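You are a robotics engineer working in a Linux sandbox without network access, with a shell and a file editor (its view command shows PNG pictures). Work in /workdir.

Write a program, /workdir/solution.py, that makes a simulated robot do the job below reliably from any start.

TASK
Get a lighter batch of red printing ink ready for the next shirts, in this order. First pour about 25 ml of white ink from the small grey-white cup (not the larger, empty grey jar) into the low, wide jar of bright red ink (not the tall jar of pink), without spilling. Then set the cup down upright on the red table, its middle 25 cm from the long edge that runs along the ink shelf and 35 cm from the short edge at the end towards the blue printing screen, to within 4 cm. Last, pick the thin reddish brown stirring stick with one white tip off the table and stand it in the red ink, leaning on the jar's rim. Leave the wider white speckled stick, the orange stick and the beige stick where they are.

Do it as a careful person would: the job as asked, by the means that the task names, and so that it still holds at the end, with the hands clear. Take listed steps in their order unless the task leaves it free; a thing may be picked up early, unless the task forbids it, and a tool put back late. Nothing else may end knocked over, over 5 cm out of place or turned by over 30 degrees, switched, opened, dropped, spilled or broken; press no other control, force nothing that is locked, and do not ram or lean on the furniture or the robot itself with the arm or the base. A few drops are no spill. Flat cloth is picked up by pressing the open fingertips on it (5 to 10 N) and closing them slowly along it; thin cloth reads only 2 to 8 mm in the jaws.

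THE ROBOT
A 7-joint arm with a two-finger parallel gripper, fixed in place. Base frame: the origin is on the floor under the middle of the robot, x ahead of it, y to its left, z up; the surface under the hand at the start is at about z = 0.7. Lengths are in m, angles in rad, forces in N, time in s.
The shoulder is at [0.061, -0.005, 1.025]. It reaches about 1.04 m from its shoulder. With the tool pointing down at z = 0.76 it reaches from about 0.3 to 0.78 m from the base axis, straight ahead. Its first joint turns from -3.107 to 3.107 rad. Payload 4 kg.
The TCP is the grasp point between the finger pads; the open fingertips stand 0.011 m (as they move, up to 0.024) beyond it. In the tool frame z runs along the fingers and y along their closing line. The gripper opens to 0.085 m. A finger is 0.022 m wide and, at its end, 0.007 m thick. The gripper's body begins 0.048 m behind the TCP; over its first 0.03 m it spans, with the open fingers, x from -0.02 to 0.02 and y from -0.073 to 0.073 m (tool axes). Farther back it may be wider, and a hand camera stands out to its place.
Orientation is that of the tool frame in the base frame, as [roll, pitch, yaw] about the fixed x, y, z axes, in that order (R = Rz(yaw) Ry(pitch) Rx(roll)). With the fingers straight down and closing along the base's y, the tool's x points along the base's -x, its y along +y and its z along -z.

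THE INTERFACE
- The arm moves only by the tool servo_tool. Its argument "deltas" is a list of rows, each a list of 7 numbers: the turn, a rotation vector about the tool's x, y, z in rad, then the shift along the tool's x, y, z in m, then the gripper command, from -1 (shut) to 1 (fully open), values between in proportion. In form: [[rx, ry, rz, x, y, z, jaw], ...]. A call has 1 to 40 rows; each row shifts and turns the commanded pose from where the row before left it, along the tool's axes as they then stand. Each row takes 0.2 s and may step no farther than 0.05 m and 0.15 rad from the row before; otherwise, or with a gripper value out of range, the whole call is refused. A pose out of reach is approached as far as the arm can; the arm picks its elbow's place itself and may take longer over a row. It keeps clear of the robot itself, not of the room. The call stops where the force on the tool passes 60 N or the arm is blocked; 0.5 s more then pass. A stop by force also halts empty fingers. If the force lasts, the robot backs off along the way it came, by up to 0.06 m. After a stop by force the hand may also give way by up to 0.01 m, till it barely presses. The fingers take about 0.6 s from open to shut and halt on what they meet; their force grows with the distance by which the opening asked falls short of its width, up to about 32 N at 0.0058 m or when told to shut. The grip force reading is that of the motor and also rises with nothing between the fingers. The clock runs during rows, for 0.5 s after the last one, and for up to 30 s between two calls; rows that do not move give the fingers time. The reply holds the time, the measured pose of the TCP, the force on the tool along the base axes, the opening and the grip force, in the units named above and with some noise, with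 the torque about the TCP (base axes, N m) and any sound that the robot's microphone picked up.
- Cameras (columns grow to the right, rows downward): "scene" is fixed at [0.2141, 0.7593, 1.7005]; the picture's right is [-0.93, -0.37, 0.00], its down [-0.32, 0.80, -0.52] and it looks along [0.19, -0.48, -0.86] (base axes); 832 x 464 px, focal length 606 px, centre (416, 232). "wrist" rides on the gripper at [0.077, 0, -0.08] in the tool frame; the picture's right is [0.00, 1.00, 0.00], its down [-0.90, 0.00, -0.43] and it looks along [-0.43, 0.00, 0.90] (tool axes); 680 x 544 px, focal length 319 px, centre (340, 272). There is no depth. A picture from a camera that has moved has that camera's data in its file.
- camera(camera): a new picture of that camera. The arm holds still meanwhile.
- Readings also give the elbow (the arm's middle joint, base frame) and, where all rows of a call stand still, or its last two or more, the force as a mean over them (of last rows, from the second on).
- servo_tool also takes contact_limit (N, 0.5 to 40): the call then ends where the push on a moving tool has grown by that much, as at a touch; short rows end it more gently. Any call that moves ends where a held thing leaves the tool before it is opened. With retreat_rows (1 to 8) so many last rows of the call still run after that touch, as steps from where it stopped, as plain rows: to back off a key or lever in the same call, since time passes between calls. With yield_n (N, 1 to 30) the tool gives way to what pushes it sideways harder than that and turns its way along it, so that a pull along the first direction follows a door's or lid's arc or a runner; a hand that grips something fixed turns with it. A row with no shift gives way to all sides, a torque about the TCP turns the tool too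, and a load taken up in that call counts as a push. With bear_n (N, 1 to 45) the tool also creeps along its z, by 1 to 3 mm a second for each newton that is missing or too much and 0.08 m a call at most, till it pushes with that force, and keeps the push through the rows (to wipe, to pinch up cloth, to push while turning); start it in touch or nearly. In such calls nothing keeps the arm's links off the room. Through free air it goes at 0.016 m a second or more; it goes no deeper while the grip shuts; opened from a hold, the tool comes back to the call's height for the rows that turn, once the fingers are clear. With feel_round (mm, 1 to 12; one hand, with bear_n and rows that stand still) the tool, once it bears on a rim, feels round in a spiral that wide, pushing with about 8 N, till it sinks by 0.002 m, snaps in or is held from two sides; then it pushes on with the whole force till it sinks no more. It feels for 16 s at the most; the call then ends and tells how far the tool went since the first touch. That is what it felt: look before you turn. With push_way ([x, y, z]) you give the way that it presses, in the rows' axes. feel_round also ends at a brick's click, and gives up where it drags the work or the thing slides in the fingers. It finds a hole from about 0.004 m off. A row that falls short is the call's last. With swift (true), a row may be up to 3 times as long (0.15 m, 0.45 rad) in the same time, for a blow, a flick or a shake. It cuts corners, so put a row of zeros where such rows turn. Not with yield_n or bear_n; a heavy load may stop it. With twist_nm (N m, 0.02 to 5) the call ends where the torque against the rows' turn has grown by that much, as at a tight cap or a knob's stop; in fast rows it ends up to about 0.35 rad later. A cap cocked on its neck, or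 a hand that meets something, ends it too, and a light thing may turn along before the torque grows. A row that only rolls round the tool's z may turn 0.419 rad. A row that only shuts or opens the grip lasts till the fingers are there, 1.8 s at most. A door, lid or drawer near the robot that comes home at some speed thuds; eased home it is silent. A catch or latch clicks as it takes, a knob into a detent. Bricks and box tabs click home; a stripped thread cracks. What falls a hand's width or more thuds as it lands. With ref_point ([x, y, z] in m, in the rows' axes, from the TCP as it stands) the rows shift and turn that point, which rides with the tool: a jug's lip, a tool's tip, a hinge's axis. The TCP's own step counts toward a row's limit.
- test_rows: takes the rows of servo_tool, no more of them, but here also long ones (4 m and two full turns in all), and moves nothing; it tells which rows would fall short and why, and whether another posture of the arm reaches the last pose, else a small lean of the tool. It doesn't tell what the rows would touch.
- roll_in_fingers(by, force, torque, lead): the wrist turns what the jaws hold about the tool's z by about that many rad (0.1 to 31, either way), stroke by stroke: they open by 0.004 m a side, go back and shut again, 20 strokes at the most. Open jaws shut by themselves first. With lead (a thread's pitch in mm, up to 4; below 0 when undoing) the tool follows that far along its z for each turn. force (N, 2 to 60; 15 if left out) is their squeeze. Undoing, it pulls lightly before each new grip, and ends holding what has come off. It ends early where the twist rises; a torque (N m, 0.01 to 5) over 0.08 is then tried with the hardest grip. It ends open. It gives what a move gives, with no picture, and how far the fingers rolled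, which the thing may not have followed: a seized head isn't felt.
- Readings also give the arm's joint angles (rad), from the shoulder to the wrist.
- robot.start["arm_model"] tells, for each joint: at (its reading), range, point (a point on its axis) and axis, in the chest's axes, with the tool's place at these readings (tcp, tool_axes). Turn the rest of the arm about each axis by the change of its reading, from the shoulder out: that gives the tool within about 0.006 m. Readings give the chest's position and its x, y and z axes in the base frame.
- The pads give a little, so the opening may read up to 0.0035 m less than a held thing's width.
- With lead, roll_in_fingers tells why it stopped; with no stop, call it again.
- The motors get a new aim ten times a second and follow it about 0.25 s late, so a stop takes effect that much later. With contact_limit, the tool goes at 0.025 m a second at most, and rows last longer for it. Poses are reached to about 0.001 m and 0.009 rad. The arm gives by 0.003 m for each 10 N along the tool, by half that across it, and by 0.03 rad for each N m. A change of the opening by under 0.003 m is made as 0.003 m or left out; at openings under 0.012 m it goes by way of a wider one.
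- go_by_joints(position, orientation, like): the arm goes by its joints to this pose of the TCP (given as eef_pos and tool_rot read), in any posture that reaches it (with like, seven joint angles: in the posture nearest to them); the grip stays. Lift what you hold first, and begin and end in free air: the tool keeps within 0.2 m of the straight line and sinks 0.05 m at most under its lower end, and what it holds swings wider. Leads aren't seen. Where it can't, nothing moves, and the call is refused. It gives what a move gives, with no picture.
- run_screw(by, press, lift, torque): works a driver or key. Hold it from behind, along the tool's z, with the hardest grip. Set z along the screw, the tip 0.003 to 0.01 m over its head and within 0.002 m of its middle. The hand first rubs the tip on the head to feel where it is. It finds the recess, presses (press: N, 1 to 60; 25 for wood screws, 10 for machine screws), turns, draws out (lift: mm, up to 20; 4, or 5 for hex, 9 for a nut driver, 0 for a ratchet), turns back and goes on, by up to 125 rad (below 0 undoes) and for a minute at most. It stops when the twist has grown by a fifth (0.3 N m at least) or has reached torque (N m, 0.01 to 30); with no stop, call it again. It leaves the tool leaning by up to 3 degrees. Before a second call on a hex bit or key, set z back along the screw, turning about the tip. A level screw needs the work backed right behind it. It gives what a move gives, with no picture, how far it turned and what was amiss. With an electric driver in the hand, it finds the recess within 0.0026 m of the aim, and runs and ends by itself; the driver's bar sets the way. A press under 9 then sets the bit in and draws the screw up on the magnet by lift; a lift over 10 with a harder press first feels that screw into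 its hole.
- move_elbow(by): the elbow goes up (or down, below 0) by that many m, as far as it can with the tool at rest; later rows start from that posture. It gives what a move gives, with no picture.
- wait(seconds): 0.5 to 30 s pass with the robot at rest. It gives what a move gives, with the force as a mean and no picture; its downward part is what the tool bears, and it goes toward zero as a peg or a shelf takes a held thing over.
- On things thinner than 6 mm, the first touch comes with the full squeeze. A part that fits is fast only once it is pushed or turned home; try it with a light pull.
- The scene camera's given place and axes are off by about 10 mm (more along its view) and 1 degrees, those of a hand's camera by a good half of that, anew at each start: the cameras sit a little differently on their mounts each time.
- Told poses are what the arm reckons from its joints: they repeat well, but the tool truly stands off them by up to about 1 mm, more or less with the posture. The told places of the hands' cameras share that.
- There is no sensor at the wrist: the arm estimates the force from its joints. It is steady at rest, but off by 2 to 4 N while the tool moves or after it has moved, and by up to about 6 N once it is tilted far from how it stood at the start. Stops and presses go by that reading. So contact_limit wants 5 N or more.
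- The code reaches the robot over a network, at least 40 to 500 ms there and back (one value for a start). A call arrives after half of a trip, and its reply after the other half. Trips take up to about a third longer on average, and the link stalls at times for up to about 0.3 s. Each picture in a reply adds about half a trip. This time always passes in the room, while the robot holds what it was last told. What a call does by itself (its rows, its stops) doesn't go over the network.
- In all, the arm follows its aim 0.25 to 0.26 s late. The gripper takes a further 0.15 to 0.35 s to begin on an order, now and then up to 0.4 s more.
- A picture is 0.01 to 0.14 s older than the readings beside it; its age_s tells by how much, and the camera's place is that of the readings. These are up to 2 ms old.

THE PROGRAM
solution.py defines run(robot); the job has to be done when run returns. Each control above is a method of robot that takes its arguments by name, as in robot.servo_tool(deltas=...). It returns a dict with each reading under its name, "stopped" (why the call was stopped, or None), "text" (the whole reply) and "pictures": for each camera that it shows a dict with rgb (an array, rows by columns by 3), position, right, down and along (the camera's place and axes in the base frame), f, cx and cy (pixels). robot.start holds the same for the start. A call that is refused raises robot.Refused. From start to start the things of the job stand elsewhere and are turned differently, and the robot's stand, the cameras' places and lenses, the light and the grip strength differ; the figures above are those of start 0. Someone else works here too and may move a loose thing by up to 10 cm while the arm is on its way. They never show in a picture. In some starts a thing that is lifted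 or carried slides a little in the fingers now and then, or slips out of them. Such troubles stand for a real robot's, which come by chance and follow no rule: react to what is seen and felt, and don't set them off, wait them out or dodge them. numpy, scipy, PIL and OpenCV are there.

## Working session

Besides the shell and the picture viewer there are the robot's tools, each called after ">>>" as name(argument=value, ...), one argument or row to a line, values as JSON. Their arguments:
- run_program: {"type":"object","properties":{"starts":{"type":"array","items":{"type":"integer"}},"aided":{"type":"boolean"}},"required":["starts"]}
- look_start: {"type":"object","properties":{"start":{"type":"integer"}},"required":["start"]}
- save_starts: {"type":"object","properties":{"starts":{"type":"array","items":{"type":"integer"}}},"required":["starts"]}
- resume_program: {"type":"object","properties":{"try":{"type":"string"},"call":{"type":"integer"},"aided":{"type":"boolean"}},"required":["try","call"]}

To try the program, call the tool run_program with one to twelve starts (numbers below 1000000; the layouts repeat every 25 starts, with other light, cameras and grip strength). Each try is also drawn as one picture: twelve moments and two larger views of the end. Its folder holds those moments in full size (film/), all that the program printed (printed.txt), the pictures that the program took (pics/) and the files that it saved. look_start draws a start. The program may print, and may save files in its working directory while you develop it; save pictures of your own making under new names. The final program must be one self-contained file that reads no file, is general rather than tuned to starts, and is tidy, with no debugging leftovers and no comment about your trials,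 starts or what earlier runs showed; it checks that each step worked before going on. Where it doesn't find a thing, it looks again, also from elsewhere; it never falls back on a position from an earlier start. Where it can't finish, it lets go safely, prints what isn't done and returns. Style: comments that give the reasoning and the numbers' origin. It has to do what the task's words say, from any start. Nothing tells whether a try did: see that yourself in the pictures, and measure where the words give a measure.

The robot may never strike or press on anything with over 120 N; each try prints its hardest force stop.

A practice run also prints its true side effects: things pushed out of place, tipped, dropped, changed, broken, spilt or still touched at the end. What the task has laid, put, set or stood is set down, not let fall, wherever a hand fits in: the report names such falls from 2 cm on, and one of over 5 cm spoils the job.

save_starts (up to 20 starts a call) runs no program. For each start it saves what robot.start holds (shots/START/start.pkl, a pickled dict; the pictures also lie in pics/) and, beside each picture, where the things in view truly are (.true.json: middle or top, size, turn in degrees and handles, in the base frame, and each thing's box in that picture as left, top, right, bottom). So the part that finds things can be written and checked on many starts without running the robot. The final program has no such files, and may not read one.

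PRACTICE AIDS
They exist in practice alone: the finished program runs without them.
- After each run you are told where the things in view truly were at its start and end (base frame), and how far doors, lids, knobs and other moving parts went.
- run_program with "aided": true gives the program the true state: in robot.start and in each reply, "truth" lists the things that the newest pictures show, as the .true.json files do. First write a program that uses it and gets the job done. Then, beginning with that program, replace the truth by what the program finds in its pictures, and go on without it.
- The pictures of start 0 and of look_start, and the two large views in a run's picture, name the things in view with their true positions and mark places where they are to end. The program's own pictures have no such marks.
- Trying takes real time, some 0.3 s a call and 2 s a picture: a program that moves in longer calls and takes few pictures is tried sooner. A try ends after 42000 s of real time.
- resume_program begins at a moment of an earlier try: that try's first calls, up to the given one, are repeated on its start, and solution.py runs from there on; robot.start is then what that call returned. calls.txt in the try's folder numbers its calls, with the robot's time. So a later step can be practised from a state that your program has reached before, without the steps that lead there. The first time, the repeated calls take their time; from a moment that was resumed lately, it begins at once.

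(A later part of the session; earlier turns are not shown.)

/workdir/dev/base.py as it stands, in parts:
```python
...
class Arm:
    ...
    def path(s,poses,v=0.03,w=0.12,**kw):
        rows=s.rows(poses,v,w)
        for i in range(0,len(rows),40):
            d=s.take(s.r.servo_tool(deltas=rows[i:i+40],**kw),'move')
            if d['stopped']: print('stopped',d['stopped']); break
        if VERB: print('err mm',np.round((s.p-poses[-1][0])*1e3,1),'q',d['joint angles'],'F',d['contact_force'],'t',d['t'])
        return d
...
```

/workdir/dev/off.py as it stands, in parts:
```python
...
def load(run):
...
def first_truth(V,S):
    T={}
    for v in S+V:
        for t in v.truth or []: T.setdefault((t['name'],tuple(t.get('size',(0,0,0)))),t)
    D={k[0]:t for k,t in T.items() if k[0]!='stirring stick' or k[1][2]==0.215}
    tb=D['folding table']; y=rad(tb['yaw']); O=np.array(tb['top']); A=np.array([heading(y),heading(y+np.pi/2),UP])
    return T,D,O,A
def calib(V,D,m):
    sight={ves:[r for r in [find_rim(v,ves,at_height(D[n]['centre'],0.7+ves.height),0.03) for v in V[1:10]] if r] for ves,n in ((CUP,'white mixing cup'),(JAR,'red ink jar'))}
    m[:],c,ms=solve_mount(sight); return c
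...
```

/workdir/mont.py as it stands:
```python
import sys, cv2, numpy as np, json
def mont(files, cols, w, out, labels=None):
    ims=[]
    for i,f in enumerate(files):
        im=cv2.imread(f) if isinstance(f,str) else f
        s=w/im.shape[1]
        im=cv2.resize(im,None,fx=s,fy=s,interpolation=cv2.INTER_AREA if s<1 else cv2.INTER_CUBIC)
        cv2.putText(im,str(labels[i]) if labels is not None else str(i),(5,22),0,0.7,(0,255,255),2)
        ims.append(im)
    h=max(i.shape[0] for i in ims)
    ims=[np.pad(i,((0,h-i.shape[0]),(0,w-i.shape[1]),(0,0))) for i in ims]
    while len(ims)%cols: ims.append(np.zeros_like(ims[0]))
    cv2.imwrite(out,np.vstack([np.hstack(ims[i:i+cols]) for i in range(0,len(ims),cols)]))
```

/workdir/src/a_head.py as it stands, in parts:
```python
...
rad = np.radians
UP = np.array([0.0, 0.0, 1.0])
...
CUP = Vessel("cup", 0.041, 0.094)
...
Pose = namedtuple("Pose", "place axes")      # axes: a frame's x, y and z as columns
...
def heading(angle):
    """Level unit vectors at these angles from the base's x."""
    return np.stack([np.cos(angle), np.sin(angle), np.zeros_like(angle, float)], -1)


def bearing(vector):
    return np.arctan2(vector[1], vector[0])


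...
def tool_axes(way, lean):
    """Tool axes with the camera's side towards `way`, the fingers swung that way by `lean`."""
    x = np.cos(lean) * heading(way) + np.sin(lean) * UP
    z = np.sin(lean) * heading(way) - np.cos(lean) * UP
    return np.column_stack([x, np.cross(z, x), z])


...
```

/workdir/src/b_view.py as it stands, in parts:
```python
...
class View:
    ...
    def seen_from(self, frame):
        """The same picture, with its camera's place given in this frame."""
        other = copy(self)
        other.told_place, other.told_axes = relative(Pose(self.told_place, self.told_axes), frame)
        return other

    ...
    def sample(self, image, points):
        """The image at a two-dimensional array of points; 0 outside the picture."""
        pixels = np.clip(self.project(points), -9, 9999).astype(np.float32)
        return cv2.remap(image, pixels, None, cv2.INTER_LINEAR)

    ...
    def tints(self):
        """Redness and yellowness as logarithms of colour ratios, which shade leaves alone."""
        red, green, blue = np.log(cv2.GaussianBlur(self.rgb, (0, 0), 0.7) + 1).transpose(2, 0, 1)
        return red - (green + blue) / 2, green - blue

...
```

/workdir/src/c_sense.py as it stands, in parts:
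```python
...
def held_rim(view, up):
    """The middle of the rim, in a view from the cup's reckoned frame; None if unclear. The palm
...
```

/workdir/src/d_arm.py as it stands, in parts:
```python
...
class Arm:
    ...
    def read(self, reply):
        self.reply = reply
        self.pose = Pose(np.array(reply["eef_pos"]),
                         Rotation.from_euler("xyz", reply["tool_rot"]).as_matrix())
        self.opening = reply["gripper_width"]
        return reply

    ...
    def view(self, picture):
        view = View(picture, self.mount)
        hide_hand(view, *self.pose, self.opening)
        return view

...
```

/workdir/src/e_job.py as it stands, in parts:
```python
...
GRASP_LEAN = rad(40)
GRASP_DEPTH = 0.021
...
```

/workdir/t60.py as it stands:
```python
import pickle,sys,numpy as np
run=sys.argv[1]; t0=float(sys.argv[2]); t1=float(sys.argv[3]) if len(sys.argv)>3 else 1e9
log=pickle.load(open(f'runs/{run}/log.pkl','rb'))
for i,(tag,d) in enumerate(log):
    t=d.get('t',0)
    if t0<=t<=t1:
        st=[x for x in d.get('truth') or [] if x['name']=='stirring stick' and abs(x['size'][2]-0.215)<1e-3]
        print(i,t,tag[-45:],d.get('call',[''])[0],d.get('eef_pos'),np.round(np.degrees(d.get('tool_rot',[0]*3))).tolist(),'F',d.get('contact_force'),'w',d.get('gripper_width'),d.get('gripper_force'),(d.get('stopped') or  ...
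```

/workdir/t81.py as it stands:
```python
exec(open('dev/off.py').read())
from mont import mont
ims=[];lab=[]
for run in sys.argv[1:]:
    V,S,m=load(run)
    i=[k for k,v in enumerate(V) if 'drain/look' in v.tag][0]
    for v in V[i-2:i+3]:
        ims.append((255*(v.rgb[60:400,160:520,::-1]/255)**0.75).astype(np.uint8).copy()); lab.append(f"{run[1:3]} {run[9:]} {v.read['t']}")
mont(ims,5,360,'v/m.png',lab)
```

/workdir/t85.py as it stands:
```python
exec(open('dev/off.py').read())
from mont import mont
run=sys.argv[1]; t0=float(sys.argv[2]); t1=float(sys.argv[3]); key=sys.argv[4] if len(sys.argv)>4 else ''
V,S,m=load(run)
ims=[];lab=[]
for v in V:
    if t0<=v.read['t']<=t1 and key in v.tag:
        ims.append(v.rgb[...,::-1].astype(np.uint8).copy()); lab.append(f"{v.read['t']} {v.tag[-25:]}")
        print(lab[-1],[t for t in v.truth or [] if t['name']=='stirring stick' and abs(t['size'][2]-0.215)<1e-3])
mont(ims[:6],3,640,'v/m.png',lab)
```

View /workdir/v/m.png

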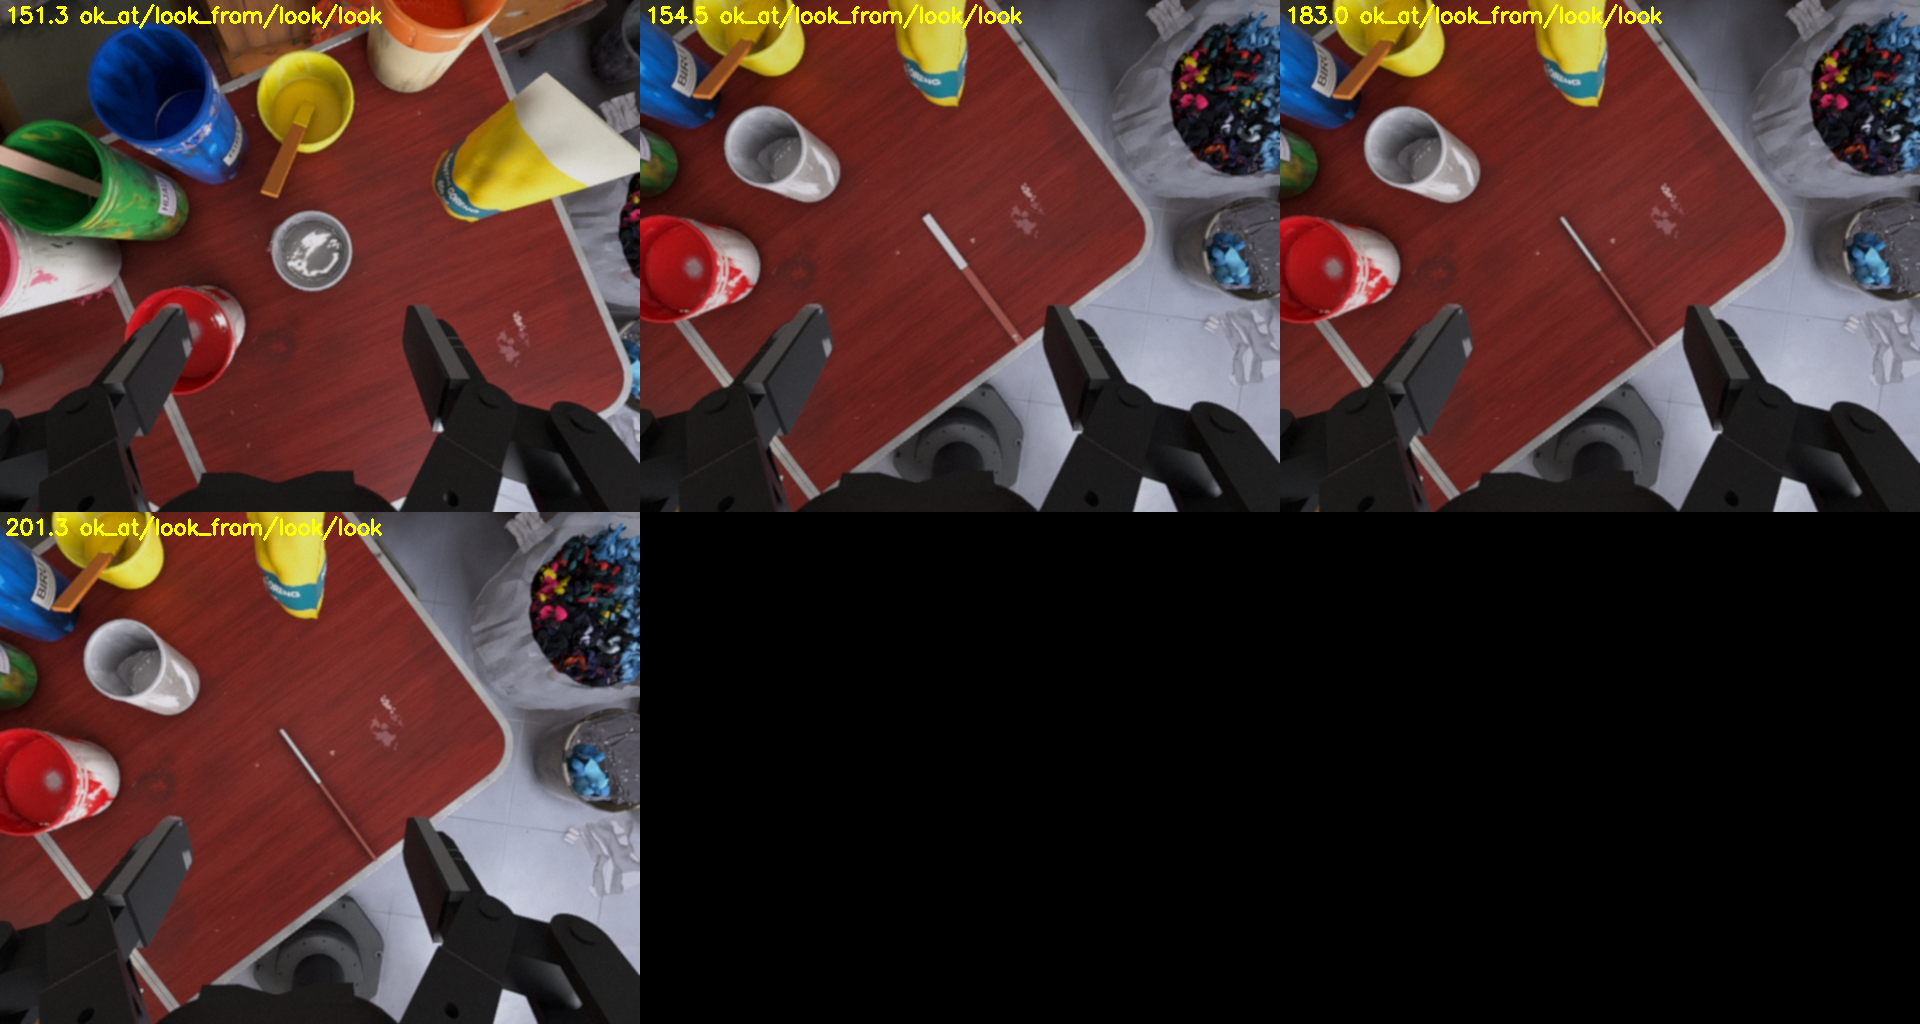

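```bash
cd /workdir && grep -n "stop in\|choose\|search_stick" runs/027_start130/trace.txt | cut -c1-200 | head -40; python3 t85.py 027_start130 270 329 'look' | cut -c1-230
```

```text
14:[76.3] choose: ('take the cup', [1], 'az', 55, 'room', 36.9, 'stretch', 0.9)
18:[96.0] stop in attempt/pour/take_cup/move: stopped in row 8: the held thing left the tool; the commande [0.2695, 0.3291, 0.8519]
20:[114.3] choose: ('take the cup', [-10], 'az', 55, 'room', 41.3, 'stretch', 0.0)
25:[134.8] choose: ('pour', [3, -20], 'az', 46, 'room', 29.3, 'stretch', 0.0)
34:[175.6] choose: ('set the cup down', [[-6.5, -11.3, 0.0], 20], 'az', 30, 'room', 31.4, 'stretch', 0.0)
37:[185.3] stop in attempt/set_cup_down/feel/feel: stopped in row 10: the force on the tool changed by as much  [0.5857, 0.3392, 0.7758]
40:[198.9] search_stick: ([0.6, -0.5, -2.0], 45.5, -45.0)
41:[201.6] search_stick: ([3.5, 0.9, -2.0], 45.0, -45.0)
43:[201.6] choose: ('take the stick', [0], 'az', 13, 'room', 163.1, 'stretch', 0.0)
44:[217.5] stop in stand_stick/take_stick/feel/feel: stopped in row 9: the force on the tool changed by as much a [0.4771, 0.1072, 0.7238]
46:[245.1] search_stick: ([3.1, 0.1, -2.0], 46.3, -44.0)
47:[245.1] choose: ('take the stick', [57], 'az', 1, 'room', 119.1, 'stretch', 0.0)
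48:[257.5] stop in stand_stick/take_stick/feel/feel: stopped in row 8: the force on the tool changed by as much a [0.4925, 0.0111, 0.7237]
49:[263.8] choose: ('stand the stick in the jar', [-27, 0], 'az', 49, 'room', 29.2, 'stretch', 0.0)
53:[276.7] stop in _run_code/attempt/stand_stick/move: stopped in row 9: the held thing left the tool; the commande [0.3901, 0.4516, 0.8638]
56:[295.5] search_stick: None
58:[304.8] search_stick: None
61:[315.0] search_stick: ([143.1, -291.9, -2.0], 46.3, 29.0)
62:[318.9] search_stick: None
64:[328.2] search_stick: None
67:[338.5] search_stick: ([143.1, -291.9, -2.0], 46.3, 29.0)
68:[342.7] search_stick: None
70:[352.2] search_stick: None
73:[362.4] search_stick: ([143.1, -291.9, -2.0], 46.3, 29.0)
74:[367.1] search_stick: None
76:[376.2] search_stick: None
79:[386.5] search_stick: ([143.1, -291.9, -2.0], 46.3, 29.0)
80:[391.5] search_stick: None
82:[401.6] search_stick: None
85:[412.6] search_stick: ([143.1, -291.9, -2.0], 46.3, 29.0)
86:[417.9] search_stick: None
88:[427.1] search_stick: None
270.4 ick/confirm_jar/look/look [{'name': 'stirring stick', 'centre': [0.447, 0.422, 0.853], 'size': [0.011, 0.004, 0.215], 'yaw': -117.0, 'tilt': 84, 'foot_top_z': [0.84, 0.866]}]
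270.4 nd_stick/check_stick/look [{'name': 'stirring stick', 'centre': [0.447, 0.422, 0.853], 'size': [0.011, 0.004, 0.215], 'yaw': -117.0, 'tilt': 84, 'foot_top_z': [0.84, 0.866]}]
273.5 nd_stick/check_stick/look [{'name': 'stirring stick', 'centre': [0.41, 0.441, 0.892], 'size': [0.011, 0.004, 0.215], 'yaw': -117.0, 'tilt': 47, 'foot_top_z': [0.816, 0.967]}]
292.2 ok_at/look_from/look/look [{'name': 'stirring stick', 'centre': [0.386, 0.341, 0.702], 'size': [0.011, 0.004, 0.215], 'yaw': 29.0, 'tilt': 90, 'foot_top_z': [0.7, 0.704]}]
295.5 ok_at/look_from/look/look [{'name': 'stirring stick', 'centre': [0.386, 0.341, 0.702], 'size': [0.011, 0.004, 0.215], 'yaw': 29.0, 'tilt': 90, 'foot_top_z': [0.7, 0.704]}]
298.3 wards/look_from/look/look [{'name': 'stirring stick', 'centre': [0.386, 0.341, 0.702], 'size': [0.011, 0.004, 0.215], 'yaw': 29.0, 'tilt': 90, 'foot_top_z': [0.7, 0.704]}]
301.3 wards/look_from/look/look [{'name': 'stirring stick', 'centre': [0.386, 0.341, 0.702], 'size': [0.011, 0.004, 0.215], 'yaw': 29.0, 'tilt': 90, 'foot_top_z': [0.7, 0.704]}]
304.8 wards/look_from/look/look [{'name': 'stirring stick', 'centre': [0.386, 0.341, 0.702], 'size': [0.011, 0.004, 0.215], 'yaw': 29.0, 'tilt': 90, 'foot_top_z': [0.7, 0.704]}]
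315.0 ok_at/look_from/look/look [{'name': 'stirring stick', 'centre': [0.386, 0.341, 0.702], 'size': [0.011, 0.004, 0.215], 'yaw': 29.0, 'tilt': 90, 'foot_top_z': [0.7, 0.704]}]
318.9 ok_at/look_from/look/look [{'name': 'stirring stick', 'centre': [0.386, 0.341, 0.702], 'size': [0.011, 0.004, 0.215], 'yaw': 29.0, 'tilt': 90, 'foot_top_z': [0.7, 0.704]}]
321.7 wards/look_from/look/look [{'name': 'stirring stick', 'centre': [0.386, 0.341, 0.702], 'size': [0.011, 0.004, 0.215], 'yaw': 29.0, 'tilt': 90, 'foot_top_z': [0.7, 0.704]}]
324.7 wards/look_from/look/look [{'name': 'stirring stick', 'centre': [0.386, 0.341, 0.702], 'size': [0.011, 0.004, 0.215], 'yaw': 29.0, 'tilt': 90, 'foot_top_z': [0.7, 0.704]}]
328.2 wards/look_from/look/look [{'name': 'stirring stick', 'centre': [0.386, 0.341, 0.702], 'size': [0.011, 0.004, 0.215], 'yaw': 29.0, 'tilt': 90, 'foot_top_z': [0.7, 0.704]}]
```

View /workdir/v/m.png

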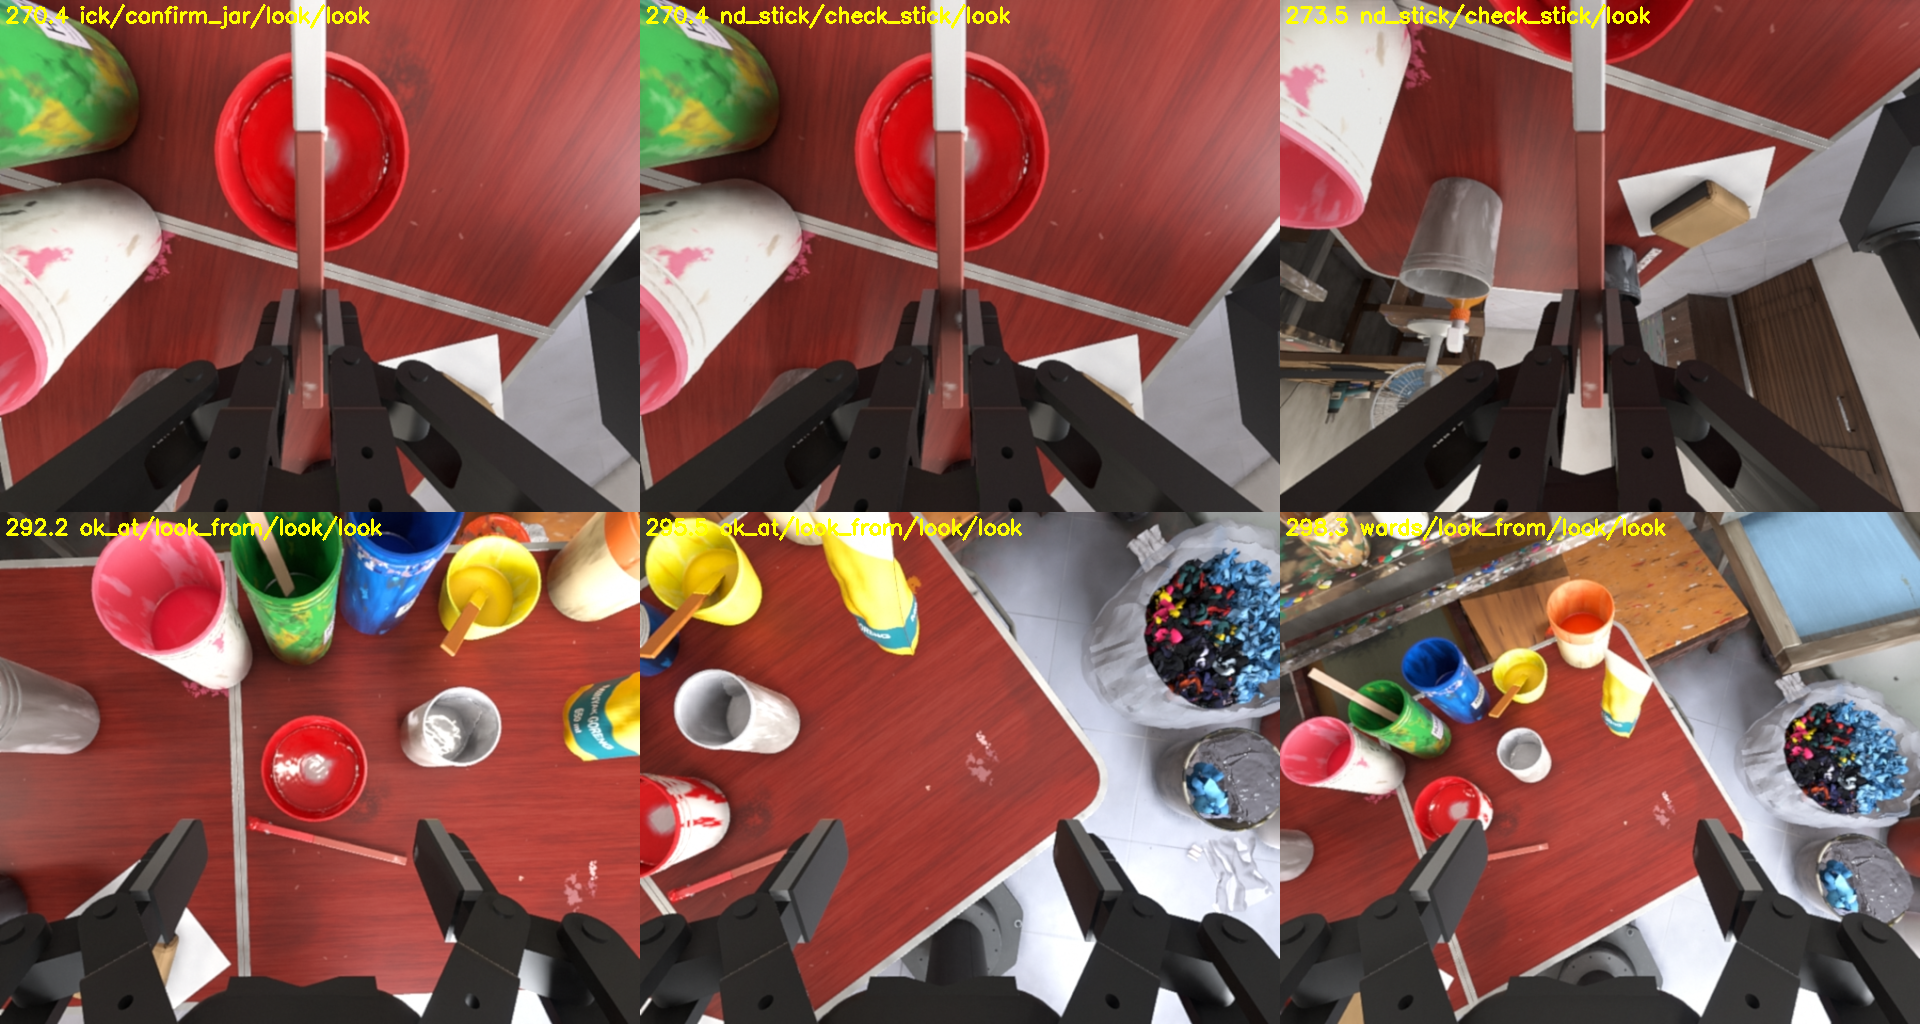

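```bash
cd /workdir && for d in runs/0[12]*_start*; do [ -f $d/trace.txt ] || continue; n=$(grep -c "stand the stick" $d/trace.txt); [ $n -gt 0 -o $(grep -c "take the stick" $d/trace.txt) -gt 0 ] || continue; echo "$d $(grep -c 'take the stick' $d/trace.txt) $(grep 'left the tool' $d/trace.txt | sed 's/: stopped in row/ r/; s/: the held.*\[/ [/; s/stop in//' | tr '\n' ';' | cut -c1-330) | $(grep -c Stopped $d/printed.txt)"; done
```

```text
runs/010_start0 2  | 0
runs/010_start3 8 [97.0]  attempt/pour/take_cup/move r 11 [0.3482, -0.0104, 0.876];[423.9]  stand_stick/check_stick/put_back/feel r 9 [0.3194, -0.4164, 0.7291]; | 1
runs/013_start27 2  | 0
runs/013_start4 2 [175.7]  attempt/stand_stick/take_stick/move r 9 [0.6475, 0.0702, 0.8037]; | 0
runs/021_start100 1  | 0
runs/021_start101 1  | 0
runs/021_start102 3 [152.2]  attempt/stand_stick/take_stick/move r 7 [0.613, 0.0346, 0.7891];[181.0]  attempt/stand_stick/take_stick/move r 6 [0.6112, 0.0332, 0.7745]; | 0
runs/021_start104 2 [142.7]  attempt/stand_stick/take_stick/move r 11 [0.6478, 0.0698, 0.8258]; | 0
runs/021_start105 2  | 0
runs/021_start106 1  | 0
runs/021_start108 1  | 0
runs/021_start109 1  | 0
runs/021_start111 1  | 0
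runs/021_start53 1  | 0
runs/022_start107 2 [144.8]  attempt/stand_stick/take_stick/move r 5 [0.5085, -0.0002, 0.7624];[189.6]  _run_code/attempt/stand_stick/feel r 28 [0.4785, 0.3937, 0.836]; | 1
runs/022_start110 1 [227.7]  _run_code/attempt/stand_stick/feel r 27 [0.4053, 0.4167, 0.8387]; | 1
runs/022_start111 1  | 0
runs/022_start125 2  | 0
runs/022_start126 1  | 0
runs/022_start127 2 [144.0]  attempt/stand_stick/take_stick/move r 5 [0.6161, 0.0358, 0.7668]; | 0
runs/022_start128 1  | 0
runs/022_start129 1  | 0
runs/022_start130 1 [95.5]  attempt/pour/take_cup/move r 12 [0.2695, 0.3284, 0.8853]; | 0
runs/022_start131 2 [186.9]  attempt/stand_stick/take_stick/move r 7 [0.3084, -0.3097, 0.7816]; | 0
runs/022_start133 1  | 0
runs/022_start134 3 [182.8]  attempt/stand_stick/take_stick/move r 13 [0.4296, 0.1555, 0.8491]; | 0
runs/023_start106 1  | 0
runs/023_start107 1  | 0
runs/023_start108 1  | 0
runs/023_start110 1  | 0
runs/023_start111 1  | 0
runs/023_start127 1  | 0
runs/023_start130 1  | 0
runs/023_start131 3 [204.1]  attempt/stand_stick/take_stick/move r 6 [0.3086, -0.3102, 0.7751]; | 0
runs/023_start132 2  | 0
runs/023_start134 2 [168.1]  attempt/stand_stick/take_stick/move r 5 [0.4032, 0.1066, 0.7669]; | 0
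runs/023_start135 1  | 0
runs/023_start137 1 [179.9]  attempt/stand_stick/travel/move r 15 [0.4533, 0.3706, 0.8691]; | 1
runs/027_start127 1 [169.7]  attempt/stand_stick/take_stick/move r 12 [0.6665, 0.0868, 0.833]; | 1
runs/027_start130 2 [96.0]  attempt/pour/take_cup/move r 8 [0.2695, 0.3291, 0.8519];[276.7]  _run_code/attempt/stand_stick/move r 9 [0.3901, 0.4516, 0.8638]; | 1
runs/027_start134 3 [90.4]  attempt/pour/take_cup/move r 10 [0.3475, 0.5653, 0.8624];[258.3]  attempt/stand_stick/take_stick/move r 5 [0.4569, 0.0941, 0.763]; | 0
runs/027_start137 3 [223.3]  attempt/stand_stick/take_stick/move r 5 [0.4893, 0.1268, 0.7691]; | 0
runs/027_start152 2 [85.6]  attempt/pour/take_cup/move r 11 [0.4145, 0.4196, 0.8754]; | 0
runs/027_start155 2  | 0
runs/027_start161 2  | 0
```

```bash
cd /workdir && cat t82.py; python3 t60.py 027_start130 205 280 | cut -c1-290
```

```text
import sys,glob,re,numpy as np
for f in sorted(glob.glob('runs/029_*/trace.txt')):
    last=None; out=[]; phase='pre'
    for l in open(f):
        if 'drain:' in l: phase='post'
        if 'left the tool' in l and ('cup' in l.split(':')[0] or 'pour' in l.split(':')[0]): out.append('DROP '+phase+' '+l.split()[0]); last=None
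        m=re.search(r"\[([\d.]+)\] check_cup: \('hold', (\[.*?\]), 'ml', (\w+\.?\d*)",l) or re.search(r"\[([\d.]+)\] \w+_tipped_cup: .*?(\[.*?\])()",l)
        if m:
            h=np.array(eval(m[2]))
            if last is not None and h[2]-last[2]>1.25: out.append(f"{phase}{'T' if 'tipped' in l else ''} {m[1]} dz{h[2]-last[2]:.1f} ml{m[3]}")
            last=h
    if out: print(f.split('/')[1],out)
94 205.4 stand_stick/take_stick/grip/wait wait [0.4751, 0.1322, 0.9946] [180.0, -26.0, 16.0] F [-1.2, 1.1, 2.9] w 0.0304 0.0  [([0.475, 0.108, 0.702], 90, -45.0)] 
95 212.6 stand_stick/take_stick/travel/move servo_tool [0.4764, 0.1069, 0.8497] [180.0, -0.0, -135.0] F [-1.1, 1.2, 0.8] w 0.0304 0.0  [([0.475, 0.108, 0.702], 90, -45.0)] 
96 214.9 attempt/stand_stick/take_stick/move servo_tool [0.4767, 0.1071, 0.7401] [-180.0, 0.0, -135.0] F [-1.3, -0.4, 1.2] w 0.0304 0.0  [([0.513, 0.065, 0.702], 90, -46.0)] 
97 217.5 stand_stick/take_stick/feel/feel servo_tool [0.4771, 0.1072, 0.7238] [-180.0, 0.0, -135.0] F [-1.7, -1.1, 1.4] w 0.0304 0.1 stopped in row 9: the force on the tool  [([0.526, 0.049, 0.702], 90, -44.0)] 
98 219.1 stand_stick/take_stick/close_on/grip servo_tool [0.4771, 0.1072, 0.7241] [-180.0, 0.0, -135.0] F [-1.2, -1.1, 2.0] w 0.0 24.4  [([0.526, 0.049, 0.702], 90, -44.0)] 
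99 220.3 take_stick/close_on/grip/wait wait [0.4771, 0.1072, 0.7241] [-180.0, 0.0, -135.0] F [-1.4, -1.3, 2.0] w 0.0 24.4  [([0.526, 0.049, 0.702], 90, -44.0)] 
100 221.7 take_stick/let_go/let_go/grip servo_tool [0.4769, 0.1075, 0.7243] [-180.0, 0.0, -135.0] F [-1.4, 0.2, 3.0] w 0.02 0.2  [([0.526, 0.049, 0.702], 90, -44.0)] 
101 222.9 let_go/let_go/grip/wait wait [0.4769, 0.1074, 0.7243] [-180.0, 0.0, -135.0] F [-1.2, 0.2, 3.1] w 0.02 0.0  [([0.526, 0.049, 0.702], 90, -44.0)] 
102 225.1 stand_stick/take_stick/let_go/let_go servo_tool [0.4765, 0.1076, 0.7731] [-180.0, 0.0, -135.0] F [-0.7, -0.2, 0.7] w 0.02 0.0  [([0.526, 0.049, 0.702], 90, -44.0)] 
103 228.0 take_stick/let_go/let_go/rise servo_tool [0.4761, 0.1083, 0.9906] [-180.0, 0.0, -135.0] F [-0.9, -0.5, 0.1] w 0.02 0.1  [([0.526, 0.049, 0.702], 90, -44.0)] 
104 229.8 take_stick/let_go/let_go/grip servo_tool [0.4763, 0.1083, 0.9902] [180.0, 0.0, -135.0] F [-1.1, -0.7, 0.3] w 0.0851 0.1  [([0.526, 0.049, 0.702], 90, -44.0)] 
105 231.1 let_go/let_go/grip/wait wait [0.4763, 0.1083, 0.9902] [180.0, 0.0, -135.0] F [-1.1, -0.5, 0.3] w 0.0851 0.1  [([0.526, 0.049, 0.702], 90, -44.0)] 
106 232.8 _run_code/attempt/recover/wait wait [0.4763, 0.1083, 0.9902] [180.0, 0.0, -135.0] F [-0.9, -0.7, 0.3] w 0.0851 0.0  [([0.526, 0.049, 0.702], 90, -44.0)] 
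107 233.8 recover/let_go/let_go/grip servo_tool [0.4763, 0.1083, 0.9902] [180.0, 0.0, -135.0] F [-0.6, -0.5, 0.3] w 0.0851 0.0  [([0.526, 0.049, 0.702], 90, -44.0)] 
108 235.1 let_go/let_go/grip/wait wait [0.4763, 0.1083, 0.9902] [180.0, 0.0, -135.0] F [-1.0, -0.4, 0.4] w 0.0851 0.1  [([0.526, 0.049, 0.702], 90, -44.0)] 
109 236.0 recover/let_go/let_go/grip servo_tool [0.4763, 0.1083, 0.9902] [180.0, 0.0, -135.0] F [-1.0, -0.6, 0.4] w 0.0851 0.0  [([0.526, 0.049, 0.702], 90, -44.0)] 
110 237.3 let_go/let_go/grip/wait wait [0.4763, 0.1083, 0.9902] [180.0, 0.0, -135.0] F [-0.9, -0.4, 0.3] w 0.0851 0.0  [([0.526, 0.049, 0.702], 90, -44.0)] 
111 245.1 locate_stick/look_at/look_from/jump go_by_joints [0.4783, 0.1331, 0.995] [-180.0, -25.0, 16.0] F [-0.1, 0.0, 2.2] w 0.0851 0.0  [([0.526, 0.049, 0.702], 90, -44.0)] 
113 247.8 attempt/stand_stick/take_stick/grip servo_tool [0.4783, 0.133, 0.9949] [-180.0, -25.0, 16.0] F [-0.2, -0.1, 2.2] w 0.0301 0.1  [([0.526, 0.049, 0.702], 90, -44.0)] 
114 249.1 stand_stick/take_stick/grip/wait wait [0.4784, 0.133, 0.9949] [-180.0, -25.0, 16.0] F [-0.2, 0.0, 2.4] w 0.0301 0.0  [([0.526, 0.049, 0.702], 90, -44.0)] 
115 252.3 stand_stick/take_stick/travel/move servo_tool [0.4931, 0.0112, 0.85] [180.0, -0.0, 46.0] F [0.1, -0.3, 0.5] w 0.0301 0.0  [([0.526, 0.049, 0.702], 90, -44.0)] 
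116 254.7 attempt/stand_stick/take_stick/move servo_tool [0.4919, 0.0107, 0.7399] [180.0, 0.0, 46.0] F [-0.2, 0.1, 0.8] w 0.0301 0.0  [([0.526, 0.049, 0.702], 90, -44.0)] 
118 257.5 stand_stick/take_stick/feel/feel servo_tool [0.4925, 0.0111, 0.7237] [180.0, 0.0, 46.0] F [-0.4, -0.7, 2.1] w 0.0301 0.3 stopped in row 8: the force on the tool  [([0.526, 0.049, 0.702], 90, -44.0)] 
119 259.1 stand_stick/take_stick/close_on/grip servo_tool [0.4931, 0.011, 0.7245] [180.0, 0.0, 46.0] F [-0.6, -0.1, 3.8] w 0.0109 33.5  [([0.528, 0.048, 0.702], 90, -44.0)] 
120 260.4 take_stick/close_on/grip/wait wait [0.4932, 0.011, 0.7245] [180.0, 0.0, 46.0] F [-0.5, -0.1, 4.2] w 0.0109 33.0  [([0.528, 0.048, 0.702], 90, -44.0)] 
121 263.8 attempt/stand_stick/take_stick/move servo_tool [0.4929, 0.0107, 0.8503] [-180.0, 0.0, 46.0] F [-0.7, -1.0, -0.1] w 0.0109 32.7  [([0.527, 0.048, 0.826], 88, -44.0)] 
122 270.4 attempt/stand_stick/travel/move servo_tool [0.4029, 0.4443, 0.8814] [180.0, 0.0, -27.0] F [-0.5, 0.5, 0.7] w 0.0109 33.0  [([0.447, 0.422, 0.852], 84, -117.0)] 
125 273.5 _run_code/attempt/stand_stick/move servo_tool [0.3913, 0.451, 0.9451] [180.0, 38.0, -27.0] F [-1.0, 0.2, 1.0] w 0.0109 32.6  [([0.41, 0.441, 0.892], 47, -117.0)] 
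127 276.7 _run_code/attempt/stand_stick/move servo_tool [0.3901, 0.4516, 0.8638] [-180.0, 38.0, -27.0] F [-1.2, -1.2, 1.1] w 0.0 26.3 stopped in row 9: the held thing left th [([0.397, 0.44, 0.788], 69, -112.0)] 
128 278.5 _run_code/attempt/recover/wait wait [0.39, 0.4516, 0.8635] [-180.0, 38.0, -27.0] F [-1.1, -1.2, 0.9] w 0.0 27.0  [([0.386, 0.341, 0.702], 90, 29.0)] 
129 280.0 recover/let_go/let_go/grip servo_tool [0.39, 0.4516, 0.8635] [-180.0, 38.0, -27.0] F [-1.4, -1.3, 0.9] w 0.02 0.2  [([0.386, 0.341, 0.702], 90, 29.0)] 
```

```bash
cd /workdir && for d in runs/02[1-9]*_start*; do [ -f $d/trace.txt ] || continue; grep -q "drain:" $d/trace.txt || continue; echo "${d:5} $(grep -m1 -o "watch_tipped_cup: ('\?[a-zN]*" $d/trace.txt | cut -d'(' -f2) $(grep -o "white [0-9]*\[[0-9.]*\] drain: .*" $d/trace.txt | sed "s/\[[0-9.]*\] drain: (//; s/np\.//; s/'//g" | tr '\n' ';' | cut -c1-200)"; done
```

```text
021_start100 'paste 
021_start101 'paste 
021_start102 'paste 
021_start104 'paste 
021_start105 'paste 
021_start106 'paste 
021_start108 'paste 
021_start109 'paste 
021_start111 'paste 
021_start53 'paste 
022_start107 'paste white 10True_, aim, 75.63, fill, 140.6);
022_start110 'paste white 9True_, aim, 75.46, fill, 141.3);
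022_start111 'paste white 8True_, aim, 73.43, fill, 150.3);
022_start125 'paste white 9True_, aim, 79.41, fill, 123.9);
022_start126 None white 9True_, aim, 73.39, fill, 150.4);
022_start127 'paste white 7True_, aim, 81.95, fill, 112.8);
022_start128 'paste white 11True_, aim, 74.97, fill, 143.5);
022_start129 'paste white 9True_, aim, 79.11, fill, 125.3);
022_start130 'paste white 12True_, aim, 76.2, fill, 138.1);
022_start131 'paste white 8True_, aim, 79.93, fill, 121.6);
022_start133 'paste white 10True_, aim, 81.56, fill, 114.5);
022_start134 'paste white 12True_, aim, 75.49, fill, 141.2);
023_start106 'paste white 9True_, aim, 75.32, fill, 142.0);
023_start107 'paste white 10True_, aim, 75.82, fill, 139.8);
023_start108 'paste white 7True_, aim, 82.54, fill, 110.2);
023_start110 'paste white 10True_, aim, 75.46, fill, 141.4);
023_start111 'paste white 10True_, aim, 73.43, fill, 150.3);
023_start127 'paste white 8True_, aim, 81.81, fill, 113.4);
023_start130 'paste white 8True_, aim, 76.12, fill, 138.4);
023_start131 'paste white 11True_, aim, 79.89, fill, 121.8);
023_start132 'paste white 7True_, aim, 80.6, fill, 118.7);
023_start134 'paste white 9True_, aim, 75.51, fill, 141.1);
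023_start135 'paste white 9True_, aim, 80.89, fill, 117.4);
023_start137 'paste white 8True_, aim, 80.15, fill, 120.7);
027_start127  white 9True_, aim, 81.84, fill, 113.3);
027_start130  white 9True_, aim, 76.29, fill, 137.7);
027_start134  white 12True_, aim, 75.82, fill, 139.7);
027_start137  white 8True_, aim, 80.28, fill, 120.1);
027_start152  white 11True_, aim, 76.92, fill, 134.9);
027_start155  white 9True_, aim, 77.49, fill, 132.4);
027_start159  white 3False_, aim, 78.65, fill, 127.3);white 0False_, aim, 80.8, fill, 127.3);white 1False_, aim, 82.96, fill, 127.3);white 1False_, aim, 85.12, fill, 127.3);white 0False_, aim, 72.11, fill, 127.3);w
027_start161  white 6True_, aim, 80.23, fill, 120.3);
```

```bash
cd /workdir && python3 t81.py 027_start159 027_start127 027_start152 && echo ok
```

```text
ok
```

View /workdir/v/m.png

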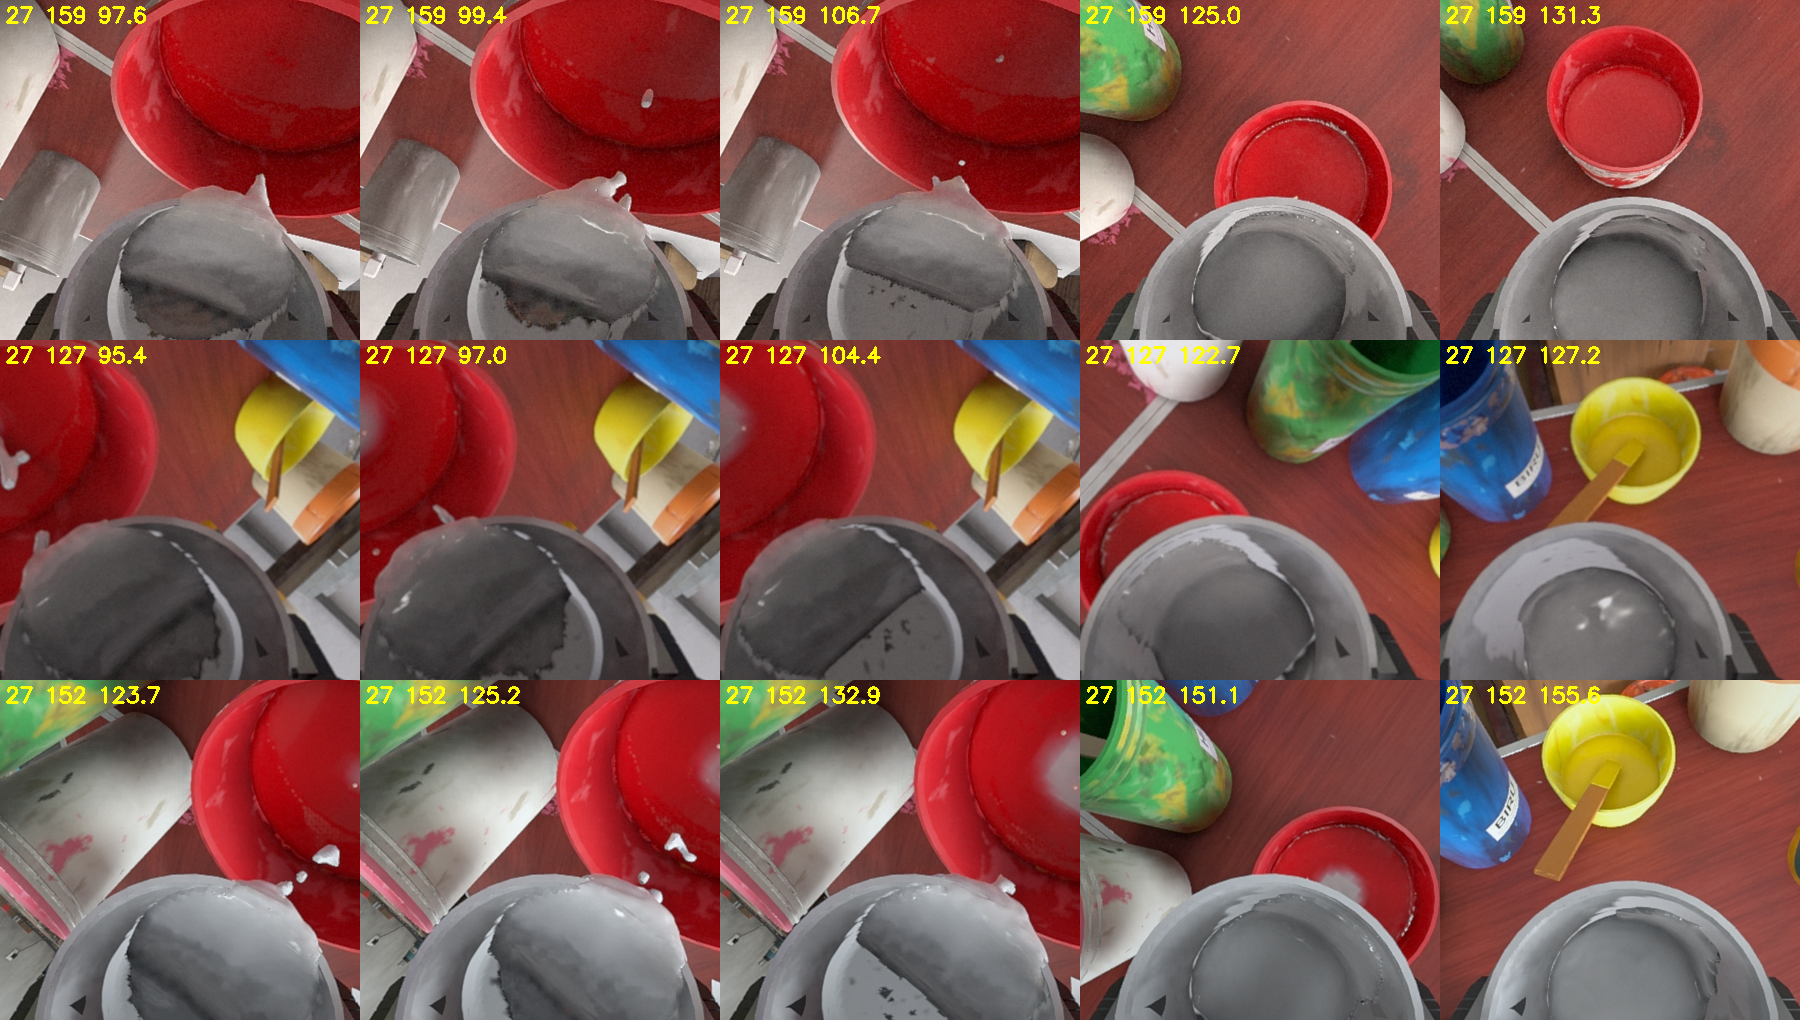

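```bash
cd /workdir && cat > t86.py <<'EOF'
exec(open('dev/off.py').read())
from multiprocessing import Pool
def tongue(view, cup):
    down = bearing(-UP @ cup.axes)
    outward = heading(down + rad(np.arange(-30, 31, 1.0)))
    out=[]
    for r in (0.001,0.002,0.003,0.004):
        points = cup.place + ((CUP.radius + np.array([r,r+0.0002]))[:, None, None] * outward) @ cup.axes.T
        red=view.sample(view.tints[0], points)
        out.append(int((red[0]<0.45).sum()))
    return out
def one(run):
    V,S,m=load(run); T,D,O,A=first_truth(V,S); calib(V,D,m); res=[]
    cupf=None
    for v in V:
        if 'watch_tipped' in v.tag or 'drain/look' in v.tag:
            # nominal hold
            ax=v.tool.axes@tool_axes(0,GRASP_LEAN).T
            cup=Pose(v.tool.place+GRASP_DEPTH*ax[:,2],ax)
            loc=v.seen_from(cup); rim=held_rim(loc,UP@cup.axes)
            if rim is not None: cup=Pose(cup.place+cup.axes@rim,cup.axes)
            res.append((round(np.degrees(np.arccos(ax[2,2]))),tongue(v,cup)) if rim is not None else None)
    return run,res[:5]
runs=[os.path.basename(d) for g in sys.argv[1:] for d in sorted(glob.glob('runs/'+g))]
def safe(r):
    try: return one(r)
    except Exception as e: return r,repr(e)
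with Pool(4) as p:
    for r,res in p.imap(safe,runs): print(r[1:3],r[9:],res)
EOF
nproc; python3 t86.py '022_*' '027_*' '029_*'
```

```text
2
22 107 [(56, [1, 0, 0, 0]), (76, [1, 2, 2, 1]), (78, [37, 32, 28, 19]), (77, [46, 40, 36, 12]), (78, [36, 6, 4, 8])]
22 110 [(55, [0, 0, 0, 0]), (74, [21, 13, 11, 7]), (76, [52, 39, 25, 11]), (75, [51, 36, 33, 28]), (76, [54, 31, 18, 3])]
22 111 [(55, [0, 0, 0, 0]), (72, [0, 0, 0, 0]), (73, [35, 27, 20, 17]), (73, [37, 27, 11, 10]), (73, [34, 10, 0, 0])]
22 125 [(55, [0, 0, 0, 0]), (78, [2, 0, 0, 0]), (80, [43, 28, 15, 10]), (79, [45, 26, 5, 5]), (79, [41, 29, 21, 3])]
22 126 [(55, [0, 0, 0, 0]), (55, [0, 0, 0, 0]), (72, [0, 7, 6, 5]), (74, [28, 9, 15, 17]), (74, [36, 25, 16, 17])]
22 127 [(54, [0, 0, 0, 0]), (81, [2, 0, 0, 0]), (82, [38, 32, 29, 25]), (82, [50, 39, 27, 19]), (82, [33, 22, 9, 0])]
22 128 [(55, [0, 0, 0, 0]), (73, [0, 0, 0, 0]), (74, [38, 15, 15, 15]), (75, [49, 34, 26, 21]), (74, [42, 17, 11, 12])]
22 129 [(55, [5, 6, 7, 7]), (78, [4, 4, 1, 5]), (79, [42, 16, 20, 20]), (80, [49, 39, 26, 16]), (79, [53, 27, 21, 18])]
22 130 [(54, [0, 0, 0, 0]), (76, [0, 0, 0, 0]), (78, [48, 33, 24, 24]), (77, [34, 28, 28, 23]), (78, [43, 23, 8, 9])]
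22 131 [(55, [0, 0, 0, 0]), (79, [25, 8, 3, 2]), (80, [39, 23, 8, 5]), (79, [32, 9, 10, 11]), (79, [37, 0, 0, 0])]
22 133 [(55, [0, 0, 0, 0]), (80, [1, 3, 2, 1]), (82, [41, 34, 28, 17]), (82, [32, 6, 7, 7]), (81, [39, 20, 1, 0])]
22 134 [(55, [2, 2, 1, 1]), (74, [5, 5, 4, 5]), (76, [44, 26, 26, 25]), (75, [49, 29, 8, 3]), (75, [51, 29, 25, 23])]
27 127 [(55, [0, 0, 0, 0]), (80, [0, 0, 0, 0]), (82, [20, 7, 4, 7]), (81, [41, 31, 11, 4]), (81, [29, 0, 0, 0])]
27 130 [(55, [0, 0, 0, 0]), (77, [13, 0, 0, 0]), (79, [48, 38, 33, 22]), (78, [47, 38, 30, 22]), (79, [44, 32, 22, 6])]
27 134 [(55, [0, 2, 1, 0]), (74, [5, 4, 3, 5]), (76, [52, 36, 17, 16]), (76, [54, 36, 19, 18]), (76, [44, 29, 14, 12])]
27 137 [(55, [0, 0, 0, 0]), (79, [2, 2, 1, 1]), (81, [37, 25, 25, 26]), (81, [43, 12, 1, 1]), (81, [41, 24, 13, 7])]
27 152 [(55, [0, 0, 0, 0]), (75, [0, 0, 0, 0]), (77, [36, 21, 13, 8]), (78, [51, 41, 31, 18]), (79, [56, 34, 21, 16])]
27 155 [(55, [0, 0, 0, 0]), (76, [21, 19, 19, 16]), (77, [51, 36, 26, 18]), (78, [45, 26, 11, 5]), (77, [50, 28, 5, 0])]
27 159 [(56, [0, 0, 0, 0]), (80, [0, 0, 0, 0]), (82, [48, 37, 16, 7]), (84, [50, 42, 31, 22]), (84, [41, 34, 20, 22])]
27 161 [(56, [4, 1, 0, 0]), (84, [33, 27, 22, 23]), (86, [54, 36, 24, 18]), (86, [40, 4, 2, 2]), (86, [43, 24, 0, 0])]
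29 127 [(55, [0, 0, 0, 0]), (55, [0, 0, 0, 0]), (58, [0, 0, 0, 0]), (57, [8, 0, 0, 0]), (55, [0, 0, 0, 0])]
29 130 [(55, [0, 0, 0, 0]), (55, [0, 0, 0, 0]), (55, [0, 0, 0, 0]), (54, [0, 0, 0, 0]), (55, [0, 0, 0, 0])]
```

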